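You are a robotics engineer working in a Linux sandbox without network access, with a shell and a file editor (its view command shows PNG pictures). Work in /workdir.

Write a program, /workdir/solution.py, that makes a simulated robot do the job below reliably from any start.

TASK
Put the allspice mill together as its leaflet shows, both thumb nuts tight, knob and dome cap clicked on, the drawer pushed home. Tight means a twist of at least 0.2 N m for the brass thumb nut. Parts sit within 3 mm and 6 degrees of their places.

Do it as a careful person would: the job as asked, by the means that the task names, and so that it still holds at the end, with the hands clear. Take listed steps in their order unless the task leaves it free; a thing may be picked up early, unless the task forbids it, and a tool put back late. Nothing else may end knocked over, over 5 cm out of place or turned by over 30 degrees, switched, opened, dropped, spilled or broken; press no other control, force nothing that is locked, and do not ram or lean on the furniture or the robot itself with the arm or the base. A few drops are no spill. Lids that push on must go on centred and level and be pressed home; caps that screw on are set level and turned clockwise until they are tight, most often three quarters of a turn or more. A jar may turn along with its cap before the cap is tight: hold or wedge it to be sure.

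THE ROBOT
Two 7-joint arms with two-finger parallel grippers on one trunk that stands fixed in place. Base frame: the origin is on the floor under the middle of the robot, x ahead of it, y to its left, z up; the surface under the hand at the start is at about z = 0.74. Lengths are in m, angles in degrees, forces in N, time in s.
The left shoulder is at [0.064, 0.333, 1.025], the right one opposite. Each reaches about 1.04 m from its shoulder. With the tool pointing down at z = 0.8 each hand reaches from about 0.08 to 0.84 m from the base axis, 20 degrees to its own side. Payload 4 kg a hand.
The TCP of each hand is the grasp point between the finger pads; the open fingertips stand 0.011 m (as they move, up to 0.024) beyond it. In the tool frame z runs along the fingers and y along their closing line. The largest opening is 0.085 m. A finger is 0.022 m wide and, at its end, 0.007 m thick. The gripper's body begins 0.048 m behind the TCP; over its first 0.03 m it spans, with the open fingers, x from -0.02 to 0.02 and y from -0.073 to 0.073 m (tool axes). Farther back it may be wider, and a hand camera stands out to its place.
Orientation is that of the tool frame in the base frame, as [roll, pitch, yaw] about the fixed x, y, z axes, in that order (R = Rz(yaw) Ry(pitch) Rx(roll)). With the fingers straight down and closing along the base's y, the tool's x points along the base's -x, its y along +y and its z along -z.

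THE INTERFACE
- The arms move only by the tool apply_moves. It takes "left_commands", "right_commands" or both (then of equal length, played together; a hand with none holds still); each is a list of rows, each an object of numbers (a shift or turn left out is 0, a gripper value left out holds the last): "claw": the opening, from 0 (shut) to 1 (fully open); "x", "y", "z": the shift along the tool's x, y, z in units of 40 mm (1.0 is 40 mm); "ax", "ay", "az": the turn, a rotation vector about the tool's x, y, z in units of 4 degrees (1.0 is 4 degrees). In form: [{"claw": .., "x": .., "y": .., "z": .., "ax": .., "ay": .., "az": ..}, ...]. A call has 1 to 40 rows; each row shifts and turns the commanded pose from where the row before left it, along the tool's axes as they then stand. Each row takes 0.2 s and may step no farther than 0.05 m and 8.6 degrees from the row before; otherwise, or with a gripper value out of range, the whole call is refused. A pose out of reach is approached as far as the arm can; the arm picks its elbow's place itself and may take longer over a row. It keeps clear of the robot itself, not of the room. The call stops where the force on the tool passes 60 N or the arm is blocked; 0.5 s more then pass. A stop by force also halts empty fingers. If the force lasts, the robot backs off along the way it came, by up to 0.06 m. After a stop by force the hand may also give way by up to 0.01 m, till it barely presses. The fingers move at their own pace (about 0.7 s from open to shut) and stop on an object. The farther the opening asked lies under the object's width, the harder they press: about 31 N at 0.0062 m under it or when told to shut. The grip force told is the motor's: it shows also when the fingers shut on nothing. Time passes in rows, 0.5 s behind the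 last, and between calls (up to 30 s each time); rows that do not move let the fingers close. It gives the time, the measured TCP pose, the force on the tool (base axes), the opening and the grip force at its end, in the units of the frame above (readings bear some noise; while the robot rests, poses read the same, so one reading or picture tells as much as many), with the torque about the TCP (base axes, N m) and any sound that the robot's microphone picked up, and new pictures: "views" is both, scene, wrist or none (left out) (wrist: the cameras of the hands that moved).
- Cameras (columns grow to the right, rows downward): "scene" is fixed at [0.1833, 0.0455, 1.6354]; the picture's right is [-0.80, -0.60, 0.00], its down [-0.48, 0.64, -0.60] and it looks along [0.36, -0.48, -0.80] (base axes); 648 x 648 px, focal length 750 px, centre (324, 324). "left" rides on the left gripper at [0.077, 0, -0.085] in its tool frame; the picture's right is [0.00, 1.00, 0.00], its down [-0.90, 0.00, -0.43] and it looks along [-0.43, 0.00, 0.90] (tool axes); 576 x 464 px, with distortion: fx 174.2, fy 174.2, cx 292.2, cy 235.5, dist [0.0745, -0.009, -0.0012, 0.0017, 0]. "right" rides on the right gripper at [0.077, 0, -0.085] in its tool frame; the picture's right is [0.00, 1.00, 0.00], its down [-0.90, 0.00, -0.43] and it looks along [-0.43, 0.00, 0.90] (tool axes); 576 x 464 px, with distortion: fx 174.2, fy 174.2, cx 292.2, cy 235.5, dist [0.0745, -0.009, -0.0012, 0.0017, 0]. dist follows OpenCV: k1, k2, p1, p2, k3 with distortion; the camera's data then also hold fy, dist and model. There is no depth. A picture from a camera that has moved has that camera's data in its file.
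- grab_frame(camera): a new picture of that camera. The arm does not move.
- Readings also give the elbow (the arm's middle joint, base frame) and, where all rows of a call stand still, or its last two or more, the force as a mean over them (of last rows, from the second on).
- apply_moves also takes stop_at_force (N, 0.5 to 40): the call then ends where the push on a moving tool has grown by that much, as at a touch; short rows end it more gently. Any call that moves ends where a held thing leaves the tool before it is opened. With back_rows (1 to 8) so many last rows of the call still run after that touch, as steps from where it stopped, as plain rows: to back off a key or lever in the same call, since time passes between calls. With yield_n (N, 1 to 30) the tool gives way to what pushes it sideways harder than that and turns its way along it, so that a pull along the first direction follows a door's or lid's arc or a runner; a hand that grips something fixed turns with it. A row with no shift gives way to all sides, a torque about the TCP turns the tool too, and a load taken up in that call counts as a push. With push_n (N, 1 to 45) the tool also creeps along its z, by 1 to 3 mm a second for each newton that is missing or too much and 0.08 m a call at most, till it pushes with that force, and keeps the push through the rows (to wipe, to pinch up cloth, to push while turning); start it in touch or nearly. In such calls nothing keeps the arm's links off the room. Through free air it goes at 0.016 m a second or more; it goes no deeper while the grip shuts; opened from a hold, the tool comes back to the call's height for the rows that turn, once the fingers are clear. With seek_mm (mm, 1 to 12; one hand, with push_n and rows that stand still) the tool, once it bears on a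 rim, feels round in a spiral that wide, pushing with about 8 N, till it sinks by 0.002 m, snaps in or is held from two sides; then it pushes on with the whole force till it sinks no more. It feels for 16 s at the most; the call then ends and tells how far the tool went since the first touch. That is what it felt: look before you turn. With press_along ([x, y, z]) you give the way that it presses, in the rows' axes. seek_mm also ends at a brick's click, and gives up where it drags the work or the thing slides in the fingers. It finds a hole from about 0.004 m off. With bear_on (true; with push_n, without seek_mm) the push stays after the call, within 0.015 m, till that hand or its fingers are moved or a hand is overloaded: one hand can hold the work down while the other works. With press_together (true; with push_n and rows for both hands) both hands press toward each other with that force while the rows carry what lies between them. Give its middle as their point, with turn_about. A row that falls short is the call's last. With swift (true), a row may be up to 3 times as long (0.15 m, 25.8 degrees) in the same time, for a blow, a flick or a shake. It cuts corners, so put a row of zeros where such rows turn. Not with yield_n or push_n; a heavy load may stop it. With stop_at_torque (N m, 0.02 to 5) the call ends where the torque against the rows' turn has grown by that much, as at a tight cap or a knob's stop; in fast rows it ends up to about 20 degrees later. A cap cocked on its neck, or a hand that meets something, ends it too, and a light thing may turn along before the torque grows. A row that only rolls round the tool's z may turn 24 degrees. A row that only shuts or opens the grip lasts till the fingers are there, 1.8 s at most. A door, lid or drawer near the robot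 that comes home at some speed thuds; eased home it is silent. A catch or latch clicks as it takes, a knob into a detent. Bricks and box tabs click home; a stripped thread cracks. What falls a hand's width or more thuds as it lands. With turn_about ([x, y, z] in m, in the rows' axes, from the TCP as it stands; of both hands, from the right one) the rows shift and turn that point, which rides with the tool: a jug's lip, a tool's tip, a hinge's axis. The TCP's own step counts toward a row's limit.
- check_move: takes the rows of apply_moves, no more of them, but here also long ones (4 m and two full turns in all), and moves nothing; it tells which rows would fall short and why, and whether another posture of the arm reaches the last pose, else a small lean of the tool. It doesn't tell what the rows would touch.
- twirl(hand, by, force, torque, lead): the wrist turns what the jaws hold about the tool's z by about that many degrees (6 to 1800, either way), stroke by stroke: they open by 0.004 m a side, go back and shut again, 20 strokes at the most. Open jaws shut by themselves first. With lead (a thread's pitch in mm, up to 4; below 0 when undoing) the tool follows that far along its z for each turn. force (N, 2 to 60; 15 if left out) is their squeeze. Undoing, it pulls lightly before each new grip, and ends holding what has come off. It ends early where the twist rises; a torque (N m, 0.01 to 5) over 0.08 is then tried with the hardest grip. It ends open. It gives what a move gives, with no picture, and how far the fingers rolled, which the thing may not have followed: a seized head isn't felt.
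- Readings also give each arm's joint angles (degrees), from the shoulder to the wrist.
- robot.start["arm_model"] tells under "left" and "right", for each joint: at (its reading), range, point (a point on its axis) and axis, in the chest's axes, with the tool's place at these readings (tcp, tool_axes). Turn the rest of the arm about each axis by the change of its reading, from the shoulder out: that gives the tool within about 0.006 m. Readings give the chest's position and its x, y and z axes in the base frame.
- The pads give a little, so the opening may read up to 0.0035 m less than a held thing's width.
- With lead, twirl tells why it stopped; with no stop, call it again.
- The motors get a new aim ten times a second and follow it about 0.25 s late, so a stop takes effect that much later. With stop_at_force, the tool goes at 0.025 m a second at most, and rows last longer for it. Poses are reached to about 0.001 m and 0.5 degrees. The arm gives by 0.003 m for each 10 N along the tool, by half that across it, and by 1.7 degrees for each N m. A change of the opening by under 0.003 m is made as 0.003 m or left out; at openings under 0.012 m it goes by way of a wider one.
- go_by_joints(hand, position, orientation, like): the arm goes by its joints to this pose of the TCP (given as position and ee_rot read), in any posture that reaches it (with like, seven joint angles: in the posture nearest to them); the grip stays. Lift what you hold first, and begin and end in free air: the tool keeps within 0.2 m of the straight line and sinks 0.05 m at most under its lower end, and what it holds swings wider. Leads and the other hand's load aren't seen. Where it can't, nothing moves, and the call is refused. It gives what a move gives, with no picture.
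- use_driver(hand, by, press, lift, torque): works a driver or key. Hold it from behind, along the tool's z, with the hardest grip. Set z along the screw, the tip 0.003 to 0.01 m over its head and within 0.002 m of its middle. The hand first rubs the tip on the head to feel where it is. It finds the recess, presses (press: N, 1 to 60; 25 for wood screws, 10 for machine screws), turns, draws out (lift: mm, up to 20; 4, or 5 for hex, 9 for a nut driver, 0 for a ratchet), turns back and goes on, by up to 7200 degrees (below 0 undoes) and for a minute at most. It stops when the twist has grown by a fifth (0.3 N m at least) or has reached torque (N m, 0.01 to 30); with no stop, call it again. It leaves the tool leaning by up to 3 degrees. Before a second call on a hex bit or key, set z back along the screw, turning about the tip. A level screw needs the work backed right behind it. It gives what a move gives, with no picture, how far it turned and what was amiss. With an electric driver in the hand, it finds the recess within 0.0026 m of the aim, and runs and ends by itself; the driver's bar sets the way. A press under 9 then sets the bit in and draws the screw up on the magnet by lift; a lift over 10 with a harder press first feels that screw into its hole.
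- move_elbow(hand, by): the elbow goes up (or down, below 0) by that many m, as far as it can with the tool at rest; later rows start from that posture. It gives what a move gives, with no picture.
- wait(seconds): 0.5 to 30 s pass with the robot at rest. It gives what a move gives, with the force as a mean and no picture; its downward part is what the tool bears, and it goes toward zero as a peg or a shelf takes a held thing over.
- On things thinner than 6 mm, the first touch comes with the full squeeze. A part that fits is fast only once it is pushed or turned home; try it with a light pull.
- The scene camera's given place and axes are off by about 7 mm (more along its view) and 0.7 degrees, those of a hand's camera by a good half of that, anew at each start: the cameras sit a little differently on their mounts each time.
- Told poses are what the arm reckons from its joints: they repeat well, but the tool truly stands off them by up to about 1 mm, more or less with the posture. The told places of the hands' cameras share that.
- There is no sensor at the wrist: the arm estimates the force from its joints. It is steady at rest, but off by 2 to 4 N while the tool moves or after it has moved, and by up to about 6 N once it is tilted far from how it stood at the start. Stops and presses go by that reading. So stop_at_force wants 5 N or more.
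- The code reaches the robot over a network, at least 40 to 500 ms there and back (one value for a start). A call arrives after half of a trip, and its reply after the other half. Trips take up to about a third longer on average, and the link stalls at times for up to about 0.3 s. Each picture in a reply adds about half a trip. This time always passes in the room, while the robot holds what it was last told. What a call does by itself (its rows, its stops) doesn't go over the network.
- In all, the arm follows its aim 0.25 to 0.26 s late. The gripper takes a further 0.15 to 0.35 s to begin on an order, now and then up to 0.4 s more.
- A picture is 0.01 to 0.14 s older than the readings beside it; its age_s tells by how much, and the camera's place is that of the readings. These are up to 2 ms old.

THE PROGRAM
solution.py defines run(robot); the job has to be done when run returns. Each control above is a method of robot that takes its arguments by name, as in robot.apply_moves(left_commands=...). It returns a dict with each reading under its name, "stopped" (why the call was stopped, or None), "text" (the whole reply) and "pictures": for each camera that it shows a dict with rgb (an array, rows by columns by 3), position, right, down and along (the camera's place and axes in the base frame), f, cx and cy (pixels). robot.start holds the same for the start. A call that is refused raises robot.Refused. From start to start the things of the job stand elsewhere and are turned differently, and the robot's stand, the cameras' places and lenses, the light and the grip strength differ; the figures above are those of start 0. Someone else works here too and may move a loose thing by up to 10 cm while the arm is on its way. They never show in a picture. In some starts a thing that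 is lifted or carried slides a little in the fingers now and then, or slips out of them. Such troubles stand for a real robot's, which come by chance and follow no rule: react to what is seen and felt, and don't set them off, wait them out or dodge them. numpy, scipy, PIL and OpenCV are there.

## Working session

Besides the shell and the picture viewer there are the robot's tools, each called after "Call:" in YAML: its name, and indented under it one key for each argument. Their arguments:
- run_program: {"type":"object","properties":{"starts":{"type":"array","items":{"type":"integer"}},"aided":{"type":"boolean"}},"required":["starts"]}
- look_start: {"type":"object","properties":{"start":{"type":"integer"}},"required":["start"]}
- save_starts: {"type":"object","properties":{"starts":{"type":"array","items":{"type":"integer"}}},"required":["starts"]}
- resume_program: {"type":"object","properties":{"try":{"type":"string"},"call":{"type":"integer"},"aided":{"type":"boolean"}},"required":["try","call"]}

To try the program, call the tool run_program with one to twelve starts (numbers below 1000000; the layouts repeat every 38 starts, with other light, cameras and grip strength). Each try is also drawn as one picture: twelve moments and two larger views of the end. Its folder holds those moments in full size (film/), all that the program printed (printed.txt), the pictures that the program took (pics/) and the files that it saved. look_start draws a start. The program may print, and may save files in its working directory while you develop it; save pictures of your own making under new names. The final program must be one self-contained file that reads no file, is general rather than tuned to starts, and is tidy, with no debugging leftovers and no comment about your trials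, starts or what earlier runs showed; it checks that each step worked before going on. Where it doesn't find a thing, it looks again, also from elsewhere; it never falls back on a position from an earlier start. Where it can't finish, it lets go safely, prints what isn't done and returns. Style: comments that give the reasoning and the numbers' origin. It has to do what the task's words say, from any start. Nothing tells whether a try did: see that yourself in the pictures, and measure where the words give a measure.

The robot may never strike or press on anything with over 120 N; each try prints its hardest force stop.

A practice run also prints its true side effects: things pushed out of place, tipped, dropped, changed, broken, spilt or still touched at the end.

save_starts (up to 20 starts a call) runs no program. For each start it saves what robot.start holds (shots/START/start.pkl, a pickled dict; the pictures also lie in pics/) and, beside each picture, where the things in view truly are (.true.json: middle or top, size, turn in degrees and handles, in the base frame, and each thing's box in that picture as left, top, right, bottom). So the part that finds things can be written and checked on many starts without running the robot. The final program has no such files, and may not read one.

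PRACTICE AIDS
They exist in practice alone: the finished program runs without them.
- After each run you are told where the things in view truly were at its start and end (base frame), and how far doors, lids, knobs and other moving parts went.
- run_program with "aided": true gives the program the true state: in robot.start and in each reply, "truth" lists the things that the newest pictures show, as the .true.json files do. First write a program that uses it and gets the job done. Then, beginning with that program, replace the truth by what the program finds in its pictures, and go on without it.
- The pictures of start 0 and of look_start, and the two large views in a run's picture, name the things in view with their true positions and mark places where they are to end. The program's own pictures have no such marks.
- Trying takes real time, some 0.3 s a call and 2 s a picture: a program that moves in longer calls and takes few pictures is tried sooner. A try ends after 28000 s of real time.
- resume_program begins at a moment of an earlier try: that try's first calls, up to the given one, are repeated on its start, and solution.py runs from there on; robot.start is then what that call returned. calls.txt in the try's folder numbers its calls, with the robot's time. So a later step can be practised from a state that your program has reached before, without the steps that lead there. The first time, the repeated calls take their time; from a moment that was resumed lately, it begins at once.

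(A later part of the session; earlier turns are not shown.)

View /workdir/tmp/m1.png

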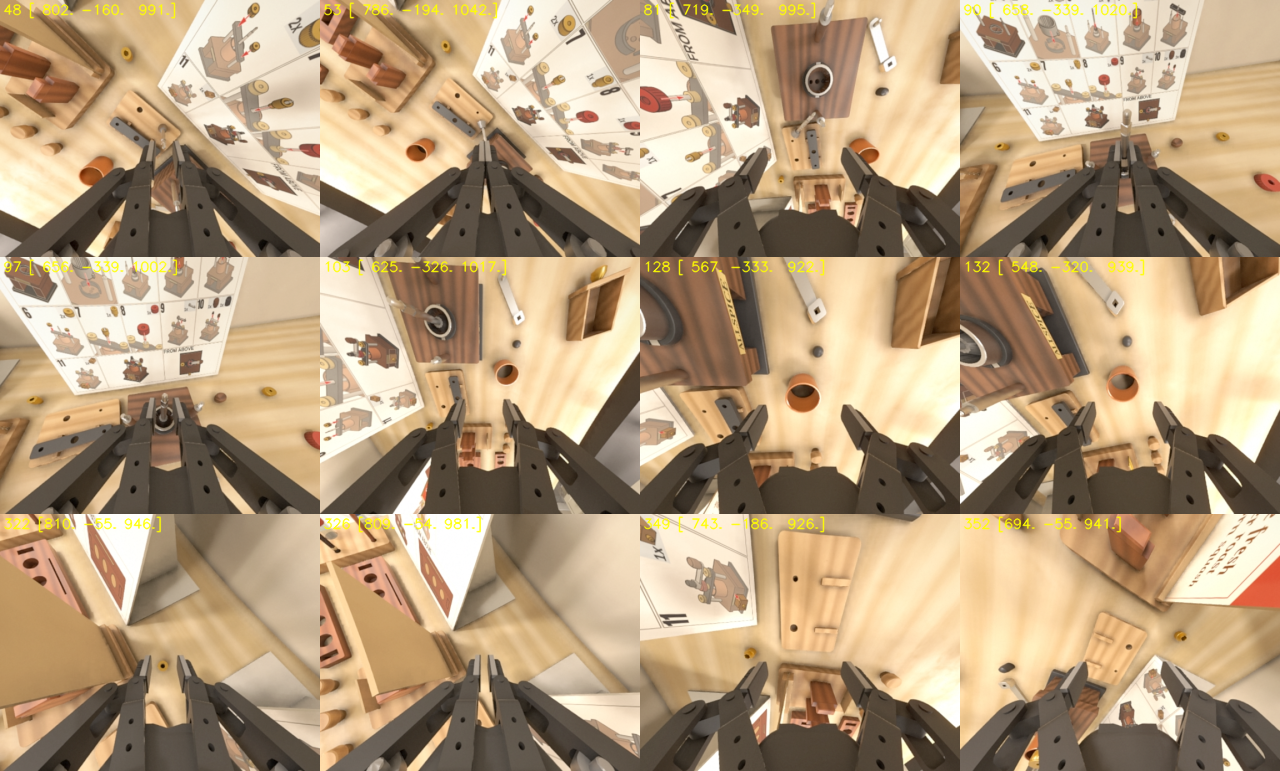

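View /workdir/tmp/m2.png

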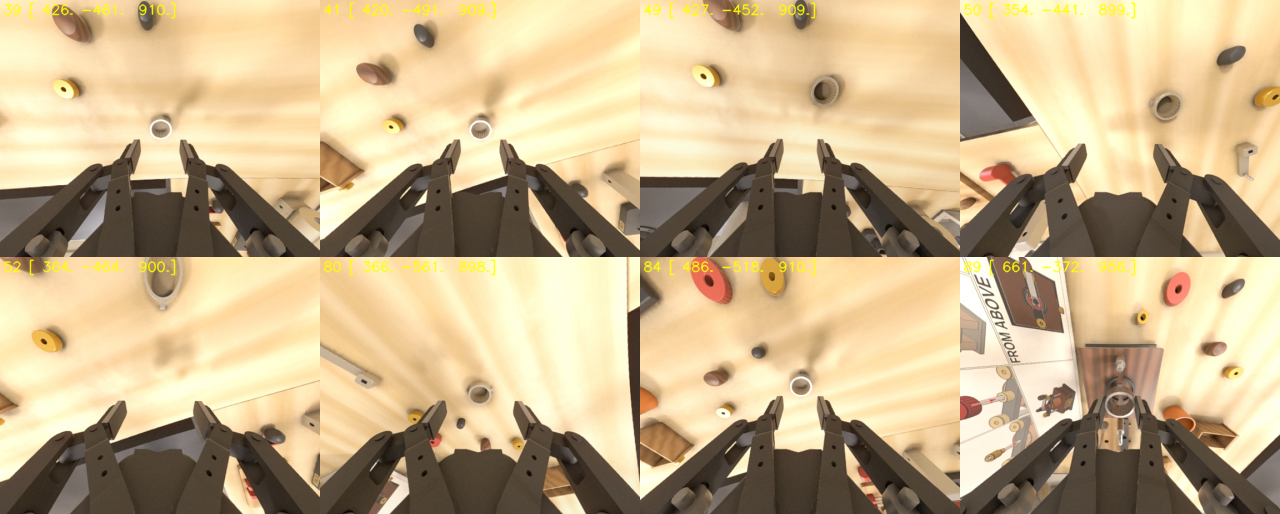

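View /workdir/tmp/m3.png

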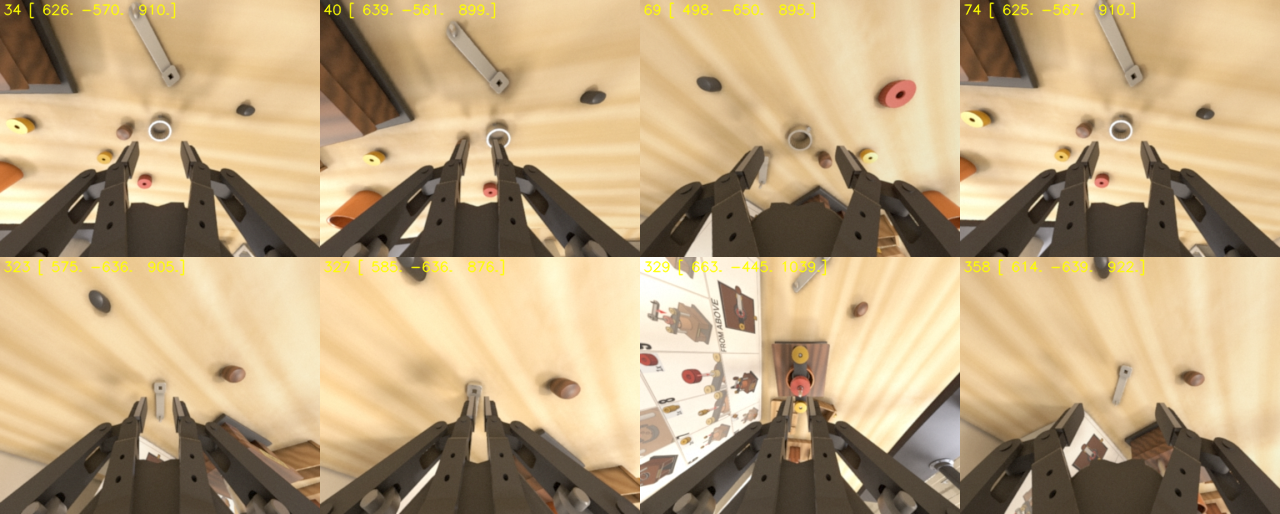

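```bash
cd /workdir; cat src/a_geometry.py src/b_parts.py src/c_camera.py
```

```text
"""Put the allspice mill together, with the right hand.

The hand camera surveys the bench. Parts are found, and measured again on the table, in the hand and on the mill,
by fitting their shapes to the edges in its pictures. Each is set in under a light push, feeling for its hole if
need be, and is checked before the next. A part that has been moved or has fallen is sought and set upright.
"""
import collections
import contextlib
import copy
import functools
import itertools

import cv2
import numpy as np
from scipy import ndimage
from scipy.spatial.transform import Rotation

cv2.setNumThreads(1)

# ---------------------------------------------------------------------------
# Poses: 4 x 4 matrices, in millimetres and degrees
# ---------------------------------------------------------------------------

UP = np.array([0.0, 0.0, 1.0])


def pose(place=(0, 0, 0), turn=(0, 0, 0)):
    """A pose from a place and a rotation vector."""
    T = np.eye(4)
    T[:3, :3] = cv2.Rodrigues(np.radians(np.asarray(turn, float)))[0]
    T[:3, 3] = place
    return T


def flat(x=0.0, y=0.0, z=0.0, yaw=0.0):
    """The pose of something that stands upright."""
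    return pose((x, y, z), (0, 0, yaw))


def inv(T):
    return np.linalg.inv(T)


def apply(T, points):
    return np.asarray(points, float) @ T[:3, :3].T + T[:3, 3]


def moved(T, shift):
    return pose(shift) @ T


def turn_of(T):
    return np.degrees(Rotation.from_matrix(T[:3, :3]).as_rotvec())


def yaw_of(T):
    return np.degrees(np.arctan2(T[1, 0], T[0, 0]))


def lean_of(T):
    return np.degrees(np.arccos(np.clip(T[2, 2], -1, 1)))


def wrap(angle, period=360):
    return (angle + period / 2) % period - period / 2


def norm(v):
    return np.linalg.norm(v, axis=-1)


def apart(A, B):
    """How far two poses lie from each other, seen from above."""
    return norm(A[:2, 3] - B[:2, 3])


# ---------------------------------------------------------------------------
# Solids: they tell how far a point is from them, and where a camera sees edges
# ---------------------------------------------------------------------------

def line(a, b, step):
    """Points along a straight edge and its direction; the rounded ends are left out."""
    a, b = np.array(a, float), np.array(b, float)
    length = norm(b - a)
    share = (np.arange(n := max(int(length / step), 1)) + 1) / (n + 1)
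    return np.hstack([a + share[:, None] * (b - a), np.tile((b - a) / length, (n, 1))])


class Block:
    def __init__(self, x, y, z):
        self.spans = x, y, z
        self.middle = np.mean(self.spans, axis=1)
        self.half = np.abs(np.diff(self.spans)[:, 0]) / 2

    def distance(self, points):
        out = np.abs(points - self.middle) - self.half
        return np.maximum(np.maximum(out[..., 0], out[..., 1]), out[..., 2])

    def corners(self):
        return np.array(list(itertools.product(*self.spans)), float)

    def edges(self, eye, step):
        return np.vstack([line(a, b, step) for a, b in itertools.combinations(self.corners(), 2) if np.sum(a != b) == 1])


class Lathe:
    """A turned shape, given by (radius, height) pairs from the foot up; `at` is its pose in the part."""

    def __init__(self, *profile, at=flat()):
        self.r, self.z = np.array(profile, float).T
        self.at, self.back = at, inv(at)

    def distance(self, points):
        x, y, z = np.moveaxis(apply(self.back, points), -1, 0)
        return np.maximum(np.hypot(x, y) - np.interp(z, self.z, self.r), np.maximum(self.z[0] - z, z - self.z[-1]))

    def corners(self):
        a = np.radians(np.arange(0, 360, 30))
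        return apply(self.at, np.vstack([np.c_[r * np.cos(a), r * np.sin(a), z + 0 * a] for r, z in zip(self.r, self.z)]))

    def edges(self, eye, step):
        ex, ey, ez = apply(self.back, eye)
        off, bearing = max(np.hypot(ex, ey), 1e-3), np.arctan2(ey, ex)
        sides = np.c_[np.diff(self.z), -np.diff(self.r)]
        normals = np.vstack([(0, -1), sides / norm(sides)[:, None], (0, 1)])
        found = []
        for i, (r, z) in enumerate(zip(self.r, self.z)):
            # A rim shows if it is sharp, or where the surface turns away from the eye.
            a = np.linspace(0, 2 * np.pi, max(int(2 * np.pi * r / step), 4), endpoint=False)
            c, s = np.cos(bearing + a), np.sin(bearing + a)
            below, above = (nr * (off * np.cos(a) - r) + nz * (ez - z) > 0 for nr, nz in normals[i:i + 2])
            shows = (below != above) | (normals[i] @ normals[i + 1] < 0.6)
            found.append(np.c_[r * c, r * s, z + 0 * a, -s, c, 0 * a][shows])
            # The flank above it shows along the two lines that the eye grazes.
            nr, nz = normals[i + 1]
            if nr > 0 and abs(graze := (nr * r - nz * (ez - z)) / (nr * off)) < 1:
                for b in (bearing - np.arccos(graze), bearing + np.arccos(graze)):
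                    ends = [(self.r[j] * np.cos(b), self.r[j] * np.sin(b), self.z[j]) for j in (i, i + 1)]
                    found.append(line(*ends, step))
        e = np.vstack(found)
        return np.hstack([apply(self.at, e[:, :3]), e[:, 3:] @ self.at[:3, :3].T])


def cylinder(r, z0, z1, x=0, y=0):
    return Lathe((r, z0), (r, z1), at=flat(x, y))


class Shape:
    """Solids with holes taken out of them."""

    def __init__(self, *solids, holes=()):
        self.solids, self.holes = solids, holes
        self.points = np.vstack([s.corners() for s in solids])
        self.middle = (self.points.min(axis=0) + self.points.max(axis=0)) / 2
        self.height = self.points[:, 2].max()
        self.radius = norm(self.points[:, :2]).max()

    def distance(self, points):
        d = np.min([s.distance(points) for s in self.solids], axis=0)
        for hole in self.holes:
            d = np.maximum(d, -hole.distance(points))
        return d

    def on_surface(self, points):
        """Which points are neither buried nor in thin air."""
        inside = self.distance(points[:, None] + Block(*[(-0.3, 0.3)] * 3).corners()) < 0
        return inside.any(axis=1) & ~inside.all(axis=1)

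    def hides(self, points, eye):
        """Which of the points lie behind this shape, found by walking their lines of sight."""
        way = (eye - points) / norm(eye - points)[:, None]
        size = np.hypot(self.radius, self.height)
        walked = np.maximum(-np.sum(points * way, axis=1) - size, 0.6)
        hidden = np.zeros(len(points), bool)
        going = np.flatnonzero(norm(np.cross(points, way)) < size)
        while len(going):
            at = points[going] + walked[going, None] * way[going]
            d = self.distance(at)
            hidden[going] = d < -0.1
            walked[going] += np.maximum(d, 0.6 + walked[going] / 20)
            going = going[(d >= -0.1) & (np.sum(at * way[going], axis=1) < size)]
        return hidden

    def edges(self, eye, step):
        """Points on the edges that show from the eye, each with the edge's direction."""
        e = np.vstack([s.edges(eye, step) for s in (*self.solids, *self.holes)])
        e = e[self.on_surface(e[:, :3])]
        return e[~self.hides(e[:, :3], eye)]


# ---------------------------------------------------------------------------
# The mill's parts, as measured in the hand camera's pictures. z = 0 is a part's foot.
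# ---------------------------------------------------------------------------

def around(half):
    return -half, half


POST = 52  # the two posts stand this far from the middle, along the box's x; the drawer side is its -y
PIN = 72  # from the crank's square hole to the pin for the knob, along the crank's x

SHAPES = dict(
    box=Shape(Block(around(69.5), around(69.5), (0, 10)),
              Block(around(59.5), around(57.7), (10, 53.7)),
              Block(around(65.9), around(62.9), (53.7, 67.5)),
              cylinder(24.2, 67.5, 74.4),
              *[cylinder(5.7, 67.5, 113.9, x) for x in around(POST)],
              *[cylinder(2.8, 113.9, 132.2, x) for x in around(POST)],
              holes=[cylinder(21, 67.5, 76), Block(around(30), around(3.2), (67.5, 76)),
                     *[cylinder(2.8, 56, 67.5, 0, y) for y in (-10.2, 0, 10.2)],
                     Block(around(26.9), (-57.7, 30), (10, 53))]),
    burr=Shape(cylinder(19.7, 0, 20), Block(around(24), around(3), (0, 6.2)), holes=[Lathe((14, 0), (16.6, 20))]),
    spindle=Shape(cylinder(2.5, 0, 11), Lathe((12.4, 11), (5.6, 33)), cylinder(3.9, 33, 92),
                  Block(around(2.9), around(2.9), (92, 106)), cylinder(2.55, 106, 118)),
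    hopper=Shape(cylinder(28.1, 0, 46.1), holes=[cylinder(26, 0, 46.1)]),
    bridge=Shape(Block(around(65.9), around(12), (0, 7.7)),
                 holes=[cylinder(6.5, 0, 7.7), *[cylinder(3.5, 0, 7.7, x) for x in around(POST)]]),
    nut=Shape(cylinder(6.4, 0, 4), cylinder(12.9, 4, 13.8), holes=[cylinder(3.2, 0, 13.8)]),
    bush=Shape(cylinder(5.8, 0, 7.6), cylinder(9.3, 7.6, 19.4), holes=[cylinder(4.35, 0, 19.4)]),
    ring=Shape(cylinder(16.9, 0.5, 13.6), holes=[cylinder(4.4, 0, 13.6)]),
    crank=Shape(Block(around(9.75), around(9.75), (0, 13.6)), Block((9.75, 73.5), around(7.5), (0, 4.5)),
                cylinder(7.5, 0, 4.5, 73.5), cylinder(2.45, 4.5, 19, PIN),
                holes=[Block(around(3.25), around(3.25), (0, 13.6))]),
    cap=Shape(Lathe((8.6, 0), (8.7, 12), (6.7, 16.7), (0.5, 17.8))),
    knob=Shape(Lathe((8.4, 0), (11.3, 5.7), (12, 11.7), (12.4, 17.7), (11.9, 22.7), (10.4, 26.2), (0.5, 27.8))),
    drawer=Shape(Block(around(25.8), (-27, 54), (0, 39)), Block(around(28.7), (-33.5, -27), (0, 39.5)),
                 Lathe((4.7, 0), (8.1, 7), (9, 11), (8.9, 15), (5.1, 18), (0.5, 18.8), at=pose((0, -33.5, 22), (90, 0, 0))),
                 holes=[Block(around(23), (-27, 51.2), (3.6, 39))]),
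)
ROUND = 'burr', 'spindle', 'hopper', 'nut', 'bush', 'ring', 'cap', 'knob'
# The stand, in the frame of the bridge as it is laid out on its ribs. The spindle stands in the smaller hole.
STAND = Shape(Block(around(78), (-23, 77), (-23, -7)), *[Block((x - 3, x + 3), around(18), (-7, 0)) for x in around(34)],
              holes=[cylinder(3, -19, -7, 35, 55), cylinder(6.5, -19, -7, -35, 55)])


# ---------------------------------------------------------------------------
# The gripper and its camera
# ---------------------------------------------------------------------------

OPEN = 85.0
# Where the camera is told to sit on the tool (columns: the picture's right, down, along).
TOLD_MOUNT = pose((76.9, 0, -84.2), (0, -25.48, 0)) @ flat(yaw=90)


def fingertip(width):
    """How far the fingertips stand beyond the TCP: the fingers swing on 57 mm links."""
    return np.sqrt(57 ** 2 - (width / 2 - 5.6) ** 2) - 32.5


def gripper_blocks(width):
    """Pads, finger backs, links and body in the tool frame, at this opening."""
    y, z = width / 2, fingertip(width)
    blocks = [Block(around(20), around(max(y + 31, 61)), (-95, -48))]
    for s in (-1, 1):
        blocks += [Block(around(11), (s * y, s * (y + 7)), (z - 38, z)),
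                   Block(around(12), (s * (y + 5), s * (y + 14)), (z - 38, z - 11)),
                   Block(around(14), (s * (y + 5), s * (y + 22)), (z - 45, z - 26)),
                   Block(around(20), (s * (y + 1), s * (y + 31)), (-48, z - 38))]
    return blocks


class View:
    """One picture of the hand camera, with the tool's pose and the camera's place on the tool."""

    def __init__(self, picture, width, mount=TOLD_MOUNT):
        told = np.eye(4)
        axes = np.array([picture['right'], picture['down'], picture['along']]).T
        told[:3, :3] = Rotation.from_matrix(axes).as_matrix()
        told[:3, 3] = np.asarray(picture['position']) * 1000
        self.tool = told @ inv(TOLD_MOUNT)
        self.mount, self.width = mount, width
        self.rgb = np.asarray(picture['rgb'])
        self.focal = np.array([picture['f'], picture.get('fy', picture['f'])])
        self.centre = np.array([picture['cx'], picture['cy']])
        self.dist = np.asarray(picture.get('dist', np.zeros(5)), float)

    @property
    def camera(self):
        return self.tool @ self.mount

    def but(self, **changes):
        view = copy.copy(self)
        vars(view).update(changes)
        return view

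    def shrunk(self, by):
        """A smaller picture with softer edges, for rough searches."""
        field = cv2.GaussianBlur(self.field, None, 0.8 * by)[::by, ::by].copy()
        return self.but(rgb=self.rgb[::by, ::by], free=self.free[::by, ::by].copy(), field=field,
                        focal=self.focal / by, centre=self.centre / by)

    def pixels(self, points):
        """Where points that are given in the camera's frame show in the picture."""
        x, y = np.moveaxis(points[..., :2] / np.maximum(points[..., 2:], 1), -1, 0)
        k1, k2, p1, p2, _ = self.dist
        r2 = np.minimum(x * x + y * y, 6)  # 6 lies beyond the picture's corners
        gain = 1 + k1 * r2 + k2 * r2 * r2
        return np.stack([x * gain + 2 * p1 * x * y + p2 * (r2 + 2 * x * x),
                         y * gain + p1 * (r2 + 2 * y * y) + 2 * p2 * x * y], -1) * self.focal + self.centre

    def project(self, points):
        return self.pixels(apply(inv(self.camera), points))

    def field(self):
        return edge_field(self.rgb)

    def free(self):
        """1 where the picture shows the room, 0 on the gripper and along the border."""
        mask = np.zeros(self.rgb.shape[:2], np.uint8)
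        mask[4:-4, 4:-4] = 1
        for block in gripper_blocks(self.width):
            hull = cv2.convexHull(self.pixels(apply(inv(self.mount), block.corners())).astype(np.int32))
            cv2.fillConvexPoly(mask, hull, 0)
        return cv2.erode(mask, np.ones((5, 5), np.uint8))


def sample(image, uv, how=cv2.INTER_LINEAR):
    """The image's values at a table of pixel places."""
    return cv2.remap(image, uv.astype(np.float32), None, how)


# Brightness and two colour differences. Hue counts more than in plain RGB, as steel is about as bright as the wood.
CHANNELS = np.array([[1 / 3, 1 / 3, 1 / 3], [1, 0, -1], [0.5, -1, 0.5]])


def edge_field(rgb):
    """Per pixel a complex number: its angle is twice the edge normal's, its size goes to 1 at clear edges.

    Contrast is taken as a ratio, so shade and sun count alike; wood grain stays well under the 0.05 a pixel
    at which the size is one half."""
    level = cv2.transform(np.log(rgb.astype(np.float32) + 25), CHANNELS)
    gx, gy = (cv2.Scharr(level, cv2.CV_32F, dx, 1 - dx, scale=1 / 32) for dx in (1, 0))
    xx, yy, xy = (cv2.transform(p, np.ones((1, 3))) for p in (gx * gx, gy * gy, gx * gy))
    return np.dstack([xx - yy, 2 * xy]) / (xx + yy + 0.05 ** 2)[..., None]


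# ---------------------------------------------------------------------------
# Fitting shapes to the edges in pictures
# ---------------------------------------------------------------------------

def hidden(points, eye, things):
    """Which of the points lie behind one of the things, which are pairs of a shape and a pose."""
    behind = np.zeros(len(points), bool)
    for shape, T in things:
        behind |= shape.hides(apply(inv(T), points), apply(inv(T), eye))
    return behind


def with_normals(uv, farther):
    """Pixels on edges and the edges' normals there, from pixels a little farther along them."""
    return uv, (farther - uv)[:, ::-1] * (1, -1) / np.maximum(norm(farther - uv), 1e-9)[:, None]


class Outline:
    """The edges that a shape at about a known pose shows in one view."""

    def __init__(self, view, shape, T, hidden_by=(), held=False):
        self.view = view
        eye = view.camera[:3, 3]
        self.scale = max((inv(view.camera) @ T)[2, 3], 70) / view.focal[0]  # mm a pixel, at least as at the fingers
        self.spacing = max(1.5 * self.scale, 0.8)
        e = shape.edges(apply(inv(T), eye), self.spacing)
        points = apply(T, e[:, :3])
        shows = ~hidden(points, eye, hidden_by)
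        free = np.ones(view.rgb.shape[:2], np.uint8) if held else view.free
        if len(e):
            shows &= sample(free, view.project(points)[None], cv2.INTER_NEAREST)[0] > 0
        self.points, self.along = e[shows, :3], e[shows, 3:]
        self.share = shows.mean() if len(e) else 0.0

    def draw(self, T, mount=None):
        """The points' pixels with the shape at T, and pixels a little farther along each edge."""
        seen = inv(self.view.camera if mount is None else self.view.tool @ mount) @ T
        return [self.view.pixels(apply(seen, self.points + along * self.along)) for along in (0, 0.1)]

    def score(self, T, shifts=np.zeros((1, 3))):
        """How well the picture's edges agree with the shape at T, for each of these shifts."""
        uv, normals = with_normals(*self.draw(T))
        some = slice(None, None, 1 + len(uv) // 150)
        points = apply(inv(self.view.camera) @ T, self.points[some])
        return agreement(self.view.field, self.view.pixels(points + (shifts @ self.view.camera[:3, :3])[:, None]), normals[some])


def nearest_edges(rgb, uv, normals, reach):
    """How far along each normal the best edge lies (pixels), and how clear it is (0 to 1)."""
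    steps = np.arange(-reach - 0.75, reach + 0.8, 0.25)
    profile = sample(rgb.astype(np.float32), uv[:, None] + steps[:, None] * normals[:, None], cv2.INTER_CUBIC)
    slope = norm((profile[:, 4:] - profile[:, :-4]) @ CHANNELS.T)
    left, middle, right, steps = slope[:, :-2], slope[:, 1:-1], slope[:, 2:], steps[3:-3]
    peaks = np.where((middle > left) & (middle >= right), middle, 0)
    best = np.argmax(peaks / (1 + (2 * steps / reach) ** 2), axis=1)
    left, middle, right, peak = (a[np.arange(len(uv)), best] for a in (left, middle, right, peaks))
    between = (right - left) / np.maximum(2 * (2 * middle - left - right), 1e-6)
    contrast = peak / (profile[np.arange(len(uv)), best + 3].mean(axis=1) + 25)
    return steps[best] + 0.25 * np.clip(between, -1, 1), contrast ** 2 / (contrast ** 2 + 0.06 ** 2)
```

```bash
cd /workdir; cat src/d_fit.py src/e_search.py src/f_hand.py
```

```text
def refine(sights, x, spread, reaches=(2, 1.5, 1.5, 1.25)):
    """Shift the numbers x until the drawn edges lie on the pictures' edges.

    `sights` are (picture, weight, draw) with draw(x) giving pixels and a second set of pixels a little farther
    along each edge. `spread` tells how far each number is likely to lie from zero."""
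    x = np.array(x, float)
    for reach in reaches:
        rows, misses, weights = [], [], []
        for rgb, weight, draw in sights:
            uv, normals = with_normals(*draw(x))
            miss, clear = nearest_edges(rgb, uv, normals, reach)
            rows.append(np.array([np.sum((draw(x + d)[0] - uv) * normals, axis=1) / 0.01
                                  for d in np.eye(len(x)) * 0.01]).T)
            misses.append(miss)
            weights.append(weight * clear)
        J, miss, weight = np.vstack(rows), np.concatenate(misses), np.concatenate(weights)
        prior, step = (0.5 / np.asarray(spread, float)) ** 2, np.zeros(len(x))
        for tolerance in (1.0, 0.5, 0.35, 0.35):  # pixels; edges that miss by more count less and less
            w = weight / (1 + ((miss - J @ step) / tolerance) ** 2)
            step = np.linalg.solve(J.T @ (J * w[:, None]) + np.diag(prior), J.T @ (w * miss) - prior * x)
        x += step
    return x


def doubled(normals):
    """The edge field's values for clear edges with these normals."""
    return np.stack([normals[..., 0] ** 2 - normals[..., 1] ** 2, 2 * normals[..., 0] * normals[..., 1]], -1)


def agreement(field, uv, normals):
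    """Mean match (-1 to 1) of the edge field with edges at these pixels; uv may hold many tries in its rows."""
    return np.mean(np.sum(sample(field, uv) * doubled(normals), axis=-1), axis=-1)


def grid(*spans):
    """All combinations of values from (half range, step) pairs."""
    return np.array(list(itertools.product(*[np.arange(-(n := int(half / step)), n + 1) * step for half, step in spans])))


def match(outlines, T, shifts=np.zeros((1, 3))):
    """The outlines' mean score for each shift; near and free views count most."""
    shares = [o.share / o.scale ** 2 for o in outlines]
    return np.average([o.score(T, shifts) for o in outlines], axis=0, weights=shares)


def displaced(T, frame, x):
    """T, shifted along and turned about the axes of a frame."""
    return frame @ pose(x[:3], x[3:]) @ inv(frame) @ T


def scan(outlines, T, frame, search, step):
    """Try out shifts and turns of T as far as the six numbers of `search` say. Gives the best match and its numbers."""
    turn_step = np.degrees(1.5 * step / norm(apply(inv(frame) @ T, outlines[0].points)).max())
    shifts, best = grid(*[(half, step) for half in search[:3]]), (-1.0, None)
    for turn in grid(*[(half, turn_step) for half in search[3:]]):
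        scores = match(outlines, displaced(T, frame, np.r_[0, 0, 0, turn]), shifts @ frame[:3, :3].T)
        if scores.max() > best[0]:
            best = scores.max(), np.r_[shifts[scores.argmax()], turn]
    return best


def fit(outlines, T, spread, search=(0,) * 6, frame=None):
    """The pose near T in which a thing's outlines match best, and how well they do.

    `spread` tells how far the thing is likely to be shifted along and turned about the axes of `frame` (its own,
    if none is given); 0 holds it fast. `search` tells how far each of the six is tried out first."""
    outlines = [o for o in outlines if len(o.points) >= 8]
    if not outlines:
        return T, 0.0
    frame, spread = T if frame is None else frame, np.array(spread, float)
    start = scan(outlines, T, frame, search, min(o.scale for o in outlines))[1]
    free = np.eye(6)[:, spread > 0]
    sights = [(o.view.rgb, 1.0, lambda x, o=o: o.draw(displaced(T, frame, free @ x))) for o in outlines]
    found = displaced(T, frame, free @ refine(sights, start @ free, spread @ free))
    return found, float(match(outlines, found)[0])


def fit_upright(outlines, T, reach, turn=0.0):
    """`fit` for a thing that stands at a known height, within `reach` of T and turned by up to `turn`."""
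    return fit(outlines, T, (reach + 1, reach + 1, 0, 0, 0, 2 * turn), (reach, reach, 0, 0, 0, turn))


def finger_edges():
    """Edges of the open pads and of the palm's notch, in the tool frame: the camera's own calibration target."""
    edges = []
    for s in (-1, 1):
        y = s * 42.55
        edges += [line((-10.57, y, -24), (-10.57, y, 6), 1.2), line((-7, y, 10.88), (7, y, 10.88), 1.0),
                  line((8.72, y + s, 10.88), (8.72, y + 6 * s, 10.88), 0.6),
                  line((11, y + 1.54 * s, -24), (11, y + 1.54 * s, 6), 1.5),
                  line((11, y + 2 * s, -26.28), (11, y + 7 * s, -26.28), 0.6),
                  line((9.84, 9 * s, -48.16), (9.84, 14.5 * s, -48.16), 0.4),
                  line((9.84, 1.5 * s, -49.89), (9.84, 6.5 * s, -48.55), 0.5)]
    return np.vstack(edges)


def mount_of(x):
    return TOLD_MOUNT @ pose(x[:3], x[3:6])


MOUNT_SPREAD = (3, 3, 6, 0.3, 0.3, 0.3)  # mm and degrees, from the stated tolerance of the camera's mount


def finger_sight(views):
    """The open fingers as a sight for `refine`, and the camera's offset that they give by themselves."""
    view, edges = views[0], finger_edges()
    # The fingers stand still while the room passes behind them, so the brighter values make a clean background.
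    rgb = np.sort([v.rgb for v in views], axis=0)[3 * len(views) // 4]

    def draw(x):
        back = inv(mount_of(x))
        return [view.pixels(apply(back, edges[:, :3] + along * edges[:, 3:])) for along in (0, 0.1)]

    field, x = edge_field(rgb), np.zeros(6)
    for blur, spans in ((2.0, [(10, 1), (10, 1), (22, 1.5)]), (0.7, [(2, 0.4), (2, 0.4), (3, 0.5)])):
        normals = with_normals(*draw(x))[1]
        points, shifts = apply(inv(mount_of(x)), edges[::2, :3]), grid(*spans)
        soft = cv2.GaussianBlur(field, None, blur)
        scores = np.concatenate([agreement(soft, view.pixels(points - part[:, None]), normals[::2])
                                 for part in np.array_split(shifts, 20)])
        x[:3] += shifts[scores.argmax()]
    sight = rgb, 3.0, draw
    return sight, refine([sight], x, MOUNT_SPREAD)


def calibrate(views, box_views, B):
    """The camera's mount and the box's pose, from the open fingers and from the box as seen from several sides."""
    fingers, x = finger_sight(views)
    x = np.r_[x, np.zeros(4)]

    def box_at(x):
        return B @ flat(*x[6:])

    sights = [(view.rgb, 0.3, lambda x, o=Outline(view, SHAPES['box'], B): o.draw(box_at(x), mount_of(x)))
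              for view in box_views]
    x = refine([fingers, *sights], x, (*MOUNT_SPREAD, 5, 5, 1.5, 3), (3, 2, 1.5, 1.5, 1.25))
    return mount_of(x), box_at(x)


# ---------------------------------------------------------------------------
# Finding things on the table
# ---------------------------------------------------------------------------

CELL = 2.0  # mm; about what a pixel covers from the survey's height
BENCH = (150, 1030), (-950, 110)  # x and y of the table that is searched: what the right arm reaches


class Plan:
    """The pictures laid over each other as a plan of the table, cut at any height.

    Edges that lie at that height fall on each other and stay; all others smear."""

    def __init__(self, views, region=BENCH):
        self.views = views
        self.origin = np.array(region)[:, 0]
        self.size = tuple(int(np.ceil((hi - lo) / CELL / 4)) * 4 for lo, hi in region)
        self.cuts = {}

    def layers(self, z):
        """Each picture as it falls on the plane z, with weights that favour near and steep views."""
        xs, ys = (lo + CELL * (np.arange(0, n, 4) + 1.5) for lo, n in zip(self.origin, self.size))
        points = np.dstack([*np.meshgrid(xs, ys), np.full((len(ys), len(xs)), z)])
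        for view in self.views:
            way = view.camera[:3, 3] - points
            weight = (way[..., 2] * 300 / norm(way) ** 2) ** 3 * (way @ view.camera[:3, 2] < -0.3 * norm(way))
            uv, weight = (cv2.resize(a.astype(np.float32), self.size) for a in (view.project(points), weight))
            yield sample(view.rgb, uv), weight * cv2.erode(sample(view.free, uv, cv2.INTER_NEAREST), None)

    def cut(self, z):
        if z not in self.cuts:
            field, total = 0, 0.01
            for rgb, weight in self.layers(z):
                field, total = field + edge_field(rgb) * weight[..., None], total + weight
            self.cuts[z] = cv2.GaussianBlur(field / total[..., None], None, 0.6)
        return self.cuts[z]

    def candidates(self, shape, foot, levels, period, count):
        """Poses in which the edges that a shape has at these levels match the cuts there."""
        edges = np.vstack([s.edges(np.array([0, 0, 1e4]), 1.0) for s in (*shape.solids, *shape.holes)])
        edges = edges[(shape.on_surface(edges[:, :3])) & (np.abs(edges[:, 5]) < 0.1)]
        layers = [edges[np.abs(edges[:, 2] - level) < 2.5] for level in levels]
        half = int(shape.radius / CELL) + 2
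        fields = [cv2.copyMakeBorder(self.cut(foot + level), *[half] * 4, cv2.BORDER_CONSTANT) for level in levels]
        best, yaws = np.full(self.size[::-1], -1, np.float32), np.zeros(self.size[::-1])
        for yaw in np.arange(0, period, 5) if period else [0]:
            score = 0
            for field, layer in zip(fields, layers):
                points, along = apply(flat(yaw=yaw), layer[:, :3]), apply(flat(yaw=yaw), layer[:, 3:])
                stencil = np.zeros((2 * half + 1, 2 * half + 1, 2), np.float32)
                cells = np.round(points[:, 1::-1] / CELL).astype(int).T + half
                np.add.at(stencil, tuple(cells), np.c_[along[:, 1] ** 2 - along[:, 0] ** 2, -2 * along[:, 0] * along[:, 1]])
                score = score + cv2.matchTemplate(field, stencil / sum(map(len, layers)), cv2.TM_CCORR)
            yaws[score > best] = yaw
            best = np.maximum(best, score)
        found = []
        for _ in range(count):
            _, score, _, (i, j) = cv2.minMaxLoc(best)
            found.append((score, flat(*(self.origin + CELL * np.array([i, j])), foot, yaws[j, i])))
            cv2.circle(best, (i, j), 6, -1, -1)
        return found


def best_outlines(views, shape, T, hidden_by=(), count=4):
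    """The shape's outlines in the views that show it largest and most freely."""
    middle = apply(T, (0, 0, shape.height / 2))

    def merit(view):
        way = view.camera[:3, 3] - middle
        u, v = view.project(middle).astype(int)
        inside = way @ view.camera[:3, 2] < -40 and 0 <= v < view.rgb.shape[0] and 0 <= u < view.rgb.shape[1]
        return way[2] / norm(way) ** 2 if inside and view.free[v, u] else 0

    ranked = sorted(((merit(v), i) for i, v in enumerate(views)), reverse=True)
    outlines = (Outline(views[i], shape, T, hidden_by) for m, i in ranked if m > 0.4 * ranked[0][0])
    return list(itertools.islice((o for o in outlines if o.share > 0.5), count))


def tint(outlines, T):
    """A thing's colour against the table around it: log ratios of brightness, red to green and blue to green."""
    ratios = []
    for outline in outlines:
        view = outline.view
        hull = cv2.convexHull(outline.draw(T)[0].astype(np.float32))
        x, y, w, h = cv2.boundingRect(hull)
        x, y = max(x - 12, 0), max(y - 12, 0)
        window = np.s_[y:y + h + 24, x:x + w + 24]
        rgb, free = view.rgb[window], view.free[window] > 0
        mask = cv2.fillConvexPoly(np.zeros(free.shape, np.uint8), np.round(hull - (x, y)).astype(np.int32), 1)
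        inside, outside = cv2.erode(mask, None) > 0, free & (cv2.dilate(mask, None, iterations=3) == 0)
        if inside.any() and outside.any():
            ratios.append(np.log((np.median(rgb[inside], axis=0) + 10) / (np.median(rgb[outside], axis=0) + 10)))
    r, g, b = np.median(ratios, axis=0) if ratios else np.zeros(3)
    return np.array([g, r - g, b - g])


def contrast(views, shape, T, bright, dark, channel=0):
    """How much brighter a thing is at some of its points than at others, in the views that show them all."""
    points, found = np.array([*bright, *dark], float), []
    for view in views:
        uv = view.project(apply(T, points))[None]
        if sample(view.free, uv, cv2.INTER_NEAREST).all() and not shape.hides(points, apply(inv(T), view.camera[:3, 3])).any():
            level = (np.log(sample(view.rgb, uv)[0] + 25.0) @ CHANNELS.T)[:, channel]
            found.append(level[:len(bright)].mean() - level[len(bright):].mean())
    return float(np.median(found)) if found else None


# ---------------------------------------------------------------------------
# The arm
# ---------------------------------------------------------------------------

FINGERS_DOWN = pose(turn=(0, 180, 0))


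def tool_pose(place, yaw, tilt=0.0):
    """Fingers down. At yaw 0 the camera is on the robot's side; a tilt above 0 lowers the camera."""
    return pose(place) @ flat(yaw=yaw) @ pose(turn=(0, -tilt, 0)) @ FINGERS_DOWN


def tool_angles(T):
    """Yaw and tilt of a tool pose."""
    return np.degrees(np.arctan2(-T[0, 1], T[1, 1])), np.degrees(np.arctan2(-T[2, 0], -T[2, 2]))


def between(A, B, step=45.0, turn_step=8.0):
    """Poses along the straight way from A to B; the default steps are just under a row's limits."""
    shift, turn = B[:3, 3] - A[:3, 3], turn_of(inv(A) @ B)
    n = max(int(np.ceil(max(norm(shift) / step, norm(turn) / turn_step))), 1)
    return [moved(A, shift * k / n) @ pose(turn=turn * k / n) for k in range(1, n + 1)]


def read_pose(reply, side):
    T = pose(np.asarray(reply[side + '_position']) * 1000)
    T[:3, :3] = Rotation.from_euler('xyz', reply[side + '_ee_rot'], degrees=True).as_matrix()
    return T


def rows_through(start, poses):
    steps = [inv(A) @ B for A, B in zip([start, *poses], poses)]
    return [dict(zip(('x', 'y', 'z', 'ax', 'ay', 'az'), np.r_[s[:3, 3] / 40, turn_of(s) / 4].round(5).tolist())) for s in steps]


class Trouble(Exception):
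    """A step didn't work, but may when it is tried again."""


class Astray(Trouble):
    """Things aren't where they were thought to be, so the bench has to be surveyed anew."""


class Hand:
    """The right hand."""

    def __init__(self, robot):
        self.robot = robot
        self.mount, self.biases, self.heard = TOLD_MOUNT, [], ''
        joints = robot.start['arm_model']['right']
        shoulder, elbow, wrist = np.array(joints['point'])[1::2] * 1000
        self.shoulder = np.array(robot.start['chest position']) * 1000 + shoulder @ np.array(robot.start['chest axes'])
        self.length = norm(np.array(joints['tcp']) * 1000 - wrist)
        self.upper_arm, self.forearm = norm(elbow - shoulder), norm(wrist - elbow)
        self.reach = self.upper_arm + self.forearm - 15  # a little short of a straight elbow
        self.note(robot.start)
        self.aim = self.T

    def note(self, reply):
        self.reply = reply
        self.T = read_pose(reply, 'right')
        yaw, self.tilt = tool_angles(self.T)
        self.joints = reply['right_joint angles']
        wound = self.middle_yaw(self.T) + self.joints[6]
        self.yaw = wound + wrap(yaw - wound)  # counted along with the last joint, so beyond a full turn
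        self.width, self.force = reply['right_width'] * 1000, np.array(reply['right_ft_force'])
        text = reply.get('text', '')
        self.stopped = reply.get('stopped') or ('out of reach' if 'out of reach' in text else None)
        self.heard += ''.join(row for row in text.splitlines() if row.startswith('heard'))

    def send(self, rows, width=None, look=False, **options):
        """Run the rows; tells whether the arm got to the end of them."""
        if width is not None:
            rows[0]['claw'] = float(np.clip(width / OPEN, 0, 1))
        for i in range(0, len(rows), 40):
            if look and i + 40 >= len(rows):
                options['views'] = 'wrist'
            try:
                self.note(self.robot.apply_moves(right_commands=rows[i:i + 40], **options))
            except self.robot.Refused as refusal:
                raise Trouble(f'a move was refused ({refusal})') from refusal
            if self.stopped or 'push_n' in options:
                self.aim = self.T
            if self.stopped:
                return False
        return True

    def follow(self, poses, width=None, **options):
        """Go through the poses, counted from the measured pose so that errors don't add up.

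        Friction leaves the arm up to 1 mm behind its aim. Making up for all of that would overshoot, so half is left."""
        start = moved(self.T, np.clip((self.aim - self.T)[:3, 3], -1, 1) / 2)
        self.aim = poses[-1]
        return self.send(rows_through(start, poses), width, **options)

    def go(self, T, step=45.0, **options):
        return self.follow(between(self.T, T, step), **options)

    def stay(self, rows, **options):
        """Rows that stand still, for the pushing and feeling that the arm does by itself."""
        return self.send([dict(z=0.0) for _ in range(rows)], **options)

    def grip(self, width):
        return self.stay(1, width=width)

    def roll(self, yaw, **options):
        """Turn the upright tool about its own axis to this yaw; such rows may turn by 24 degrees."""
        count = int(abs(yaw - self.yaw) / 23) + 1
        return self.send([dict(az=float(self.yaw - yaw) / count / 4) for _ in range(count)], **options)

    @property
    def flipped(self):
        """Whether the shoulder or the wrist has passed its straight position, after which other joints soon end."""
        return self.joints[1] < -10 or self.joints[5] < 0 and abs(self.joints[4]) > 90 and abs(self.tilt) < 30

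    def unwind(self, height):
        """Go by the joints to the usual posture, with the elbow up. The hand swings wide, so it first rises."""
        for _ in range(3):
            if self.through([moved(self.T, (height - self.T[2, 3]) * UP)]):
                break
            self.roll(self.yaw - np.clip(self.joints[6], -45, 45))
        for x, turn in itertools.product((480, 600), (0, 90, -90)):  # the arm doesn't find a way to each of these
            place = (np.array([x, self.shoulder[1], height]) / 1000).tolist()
            with contextlib.suppress(self.robot.Refused):
                self.note(self.robot.go_by_joints(hand='right', position=place, orientation=[180, 0, turn],
                                                  like=[0, 17, 0, 85, 0, 78, turn]))
                break
        self.aim = self.T

    def view(self):
        """The picture from where the hand stands."""
        pictures = self.reply.get('pictures') or {}
        picture = pictures['right'] if 'right' in pictures else self.robot.grab_frame(camera='right')['pictures']['right']
        view = View(picture, self.width, self.mount)
        # The camera's told place is the steadier reading, but lies a constant way off the arm's own.
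        self.biases.append(self.T[:3, 3] - view.tool[:3, 3])
        view.tool = moved(view.tool, np.median(self.biases, axis=0))
        return view

    def middle_yaw(self, T):
        """The yaw at which the last joint is in the middle of its range, with the hand at T."""
        return 180 + np.degrees(np.arctan2(*(T[:3, 3] - self.shoulder)[1::-1]))

    def yaw_at(self, T):
        """The yaw of T, counted so that it lies within the last joint's range."""
        return self.middle_yaw(T) + wrap(tool_angles(T)[0] - self.middle_yaw(T))

    def strain(self, T, rise=0.0):
        """A cost for how near the joints come to their ends at T and on the way up from it; under 1 is comfortable."""
        spare = min(self.spare(T), self.spare(moved(T, rise * UP)))
        twist = abs(self.yaw_at(T) - self.middle_yaw(T))  # the joint ends at 175
        bend = self.wrist_bend(T)  # this one at 117
        return (max(1 - spare / 25, 0) ** 2 + max(-spare, 0) * 5
                + max((twist - 120) / 38, 0) ** 4 + max((bend - 95) / 15, 0) ** 4)

    def wrist(self, T):
        """The wrist's place from the shoulder, with the tool at T."""
        return T[:3, 3] - self.length * T[:3, 2] - self.shoulder

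    def wrist_bend(self, T):
        """The angle between the forearm and the tool, with the elbow up."""
        x, y, z = self.wrist(T)
        far = norm((x, y, z))
        dip = np.arccos(np.clip((far ** 2 + self.forearm ** 2 - self.upper_arm ** 2) / (2 * far * self.forearm), -1, 1))
        slope, bearing = np.arcsin(z / far) - dip, np.arctan2(y, x)
        forearm = np.array([np.cos(slope) * np.cos(bearing), np.cos(slope) * np.sin(bearing), np.sin(slope)])
        return np.degrees(np.arccos(np.clip(forearm @ T[:3, 2], -1, 1)))

    def spare(self, T):
        """How much farther the arm could stretch at this pose, or fold, whichever is less."""
        far = norm(self.wrist(T))
        return min(self.reach - far, far - 270)  # the elbow's stop keeps the wrist about 245 mm from the shoulder

    def within_reach(self, T):
        """T, drawn level toward the shoulder or away from it as far as the arm needs."""
        wrist = self.wrist(T)
        level = norm(wrist[:2])
        wanted = np.clip(level, *np.sqrt(np.maximum(np.array([270, self.reach]) ** 2 - wrist[2] ** 2, 0)))
        return moved(T, (*wrist[:2] * (wanted / level - 1), 0))

    def way_to(self, goal, pace):
        """Poses from here to the goal, which turn the way that keeps the last joint in its range."""
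        start = np.r_[self.T[:3, 3], self.yaw, self.tilt]
        change = np.r_[goal[:3, 3], self.yaw_at(goal), tool_angles(goal)[1]] - start
        count = int(max(norm(change[:2]) / pace, norm(change[3:]) / 7.5)) + 1
        return [tool_pose(x[:3], *x[3:]) for x in np.linspace(start, start + change, count + 1)]

    def through(self, corners, pace=45.0, **options):
        """Go straight from corner to corner. A corner that is given twice makes a pause, so that it isn't cut."""
        corners = [self.T, *map(self.within_reach, corners)]
        return self.follow([T for A, B in zip(corners, corners[1:]) for T in between(A, B, pace + 3, 8.4)], **options)
```

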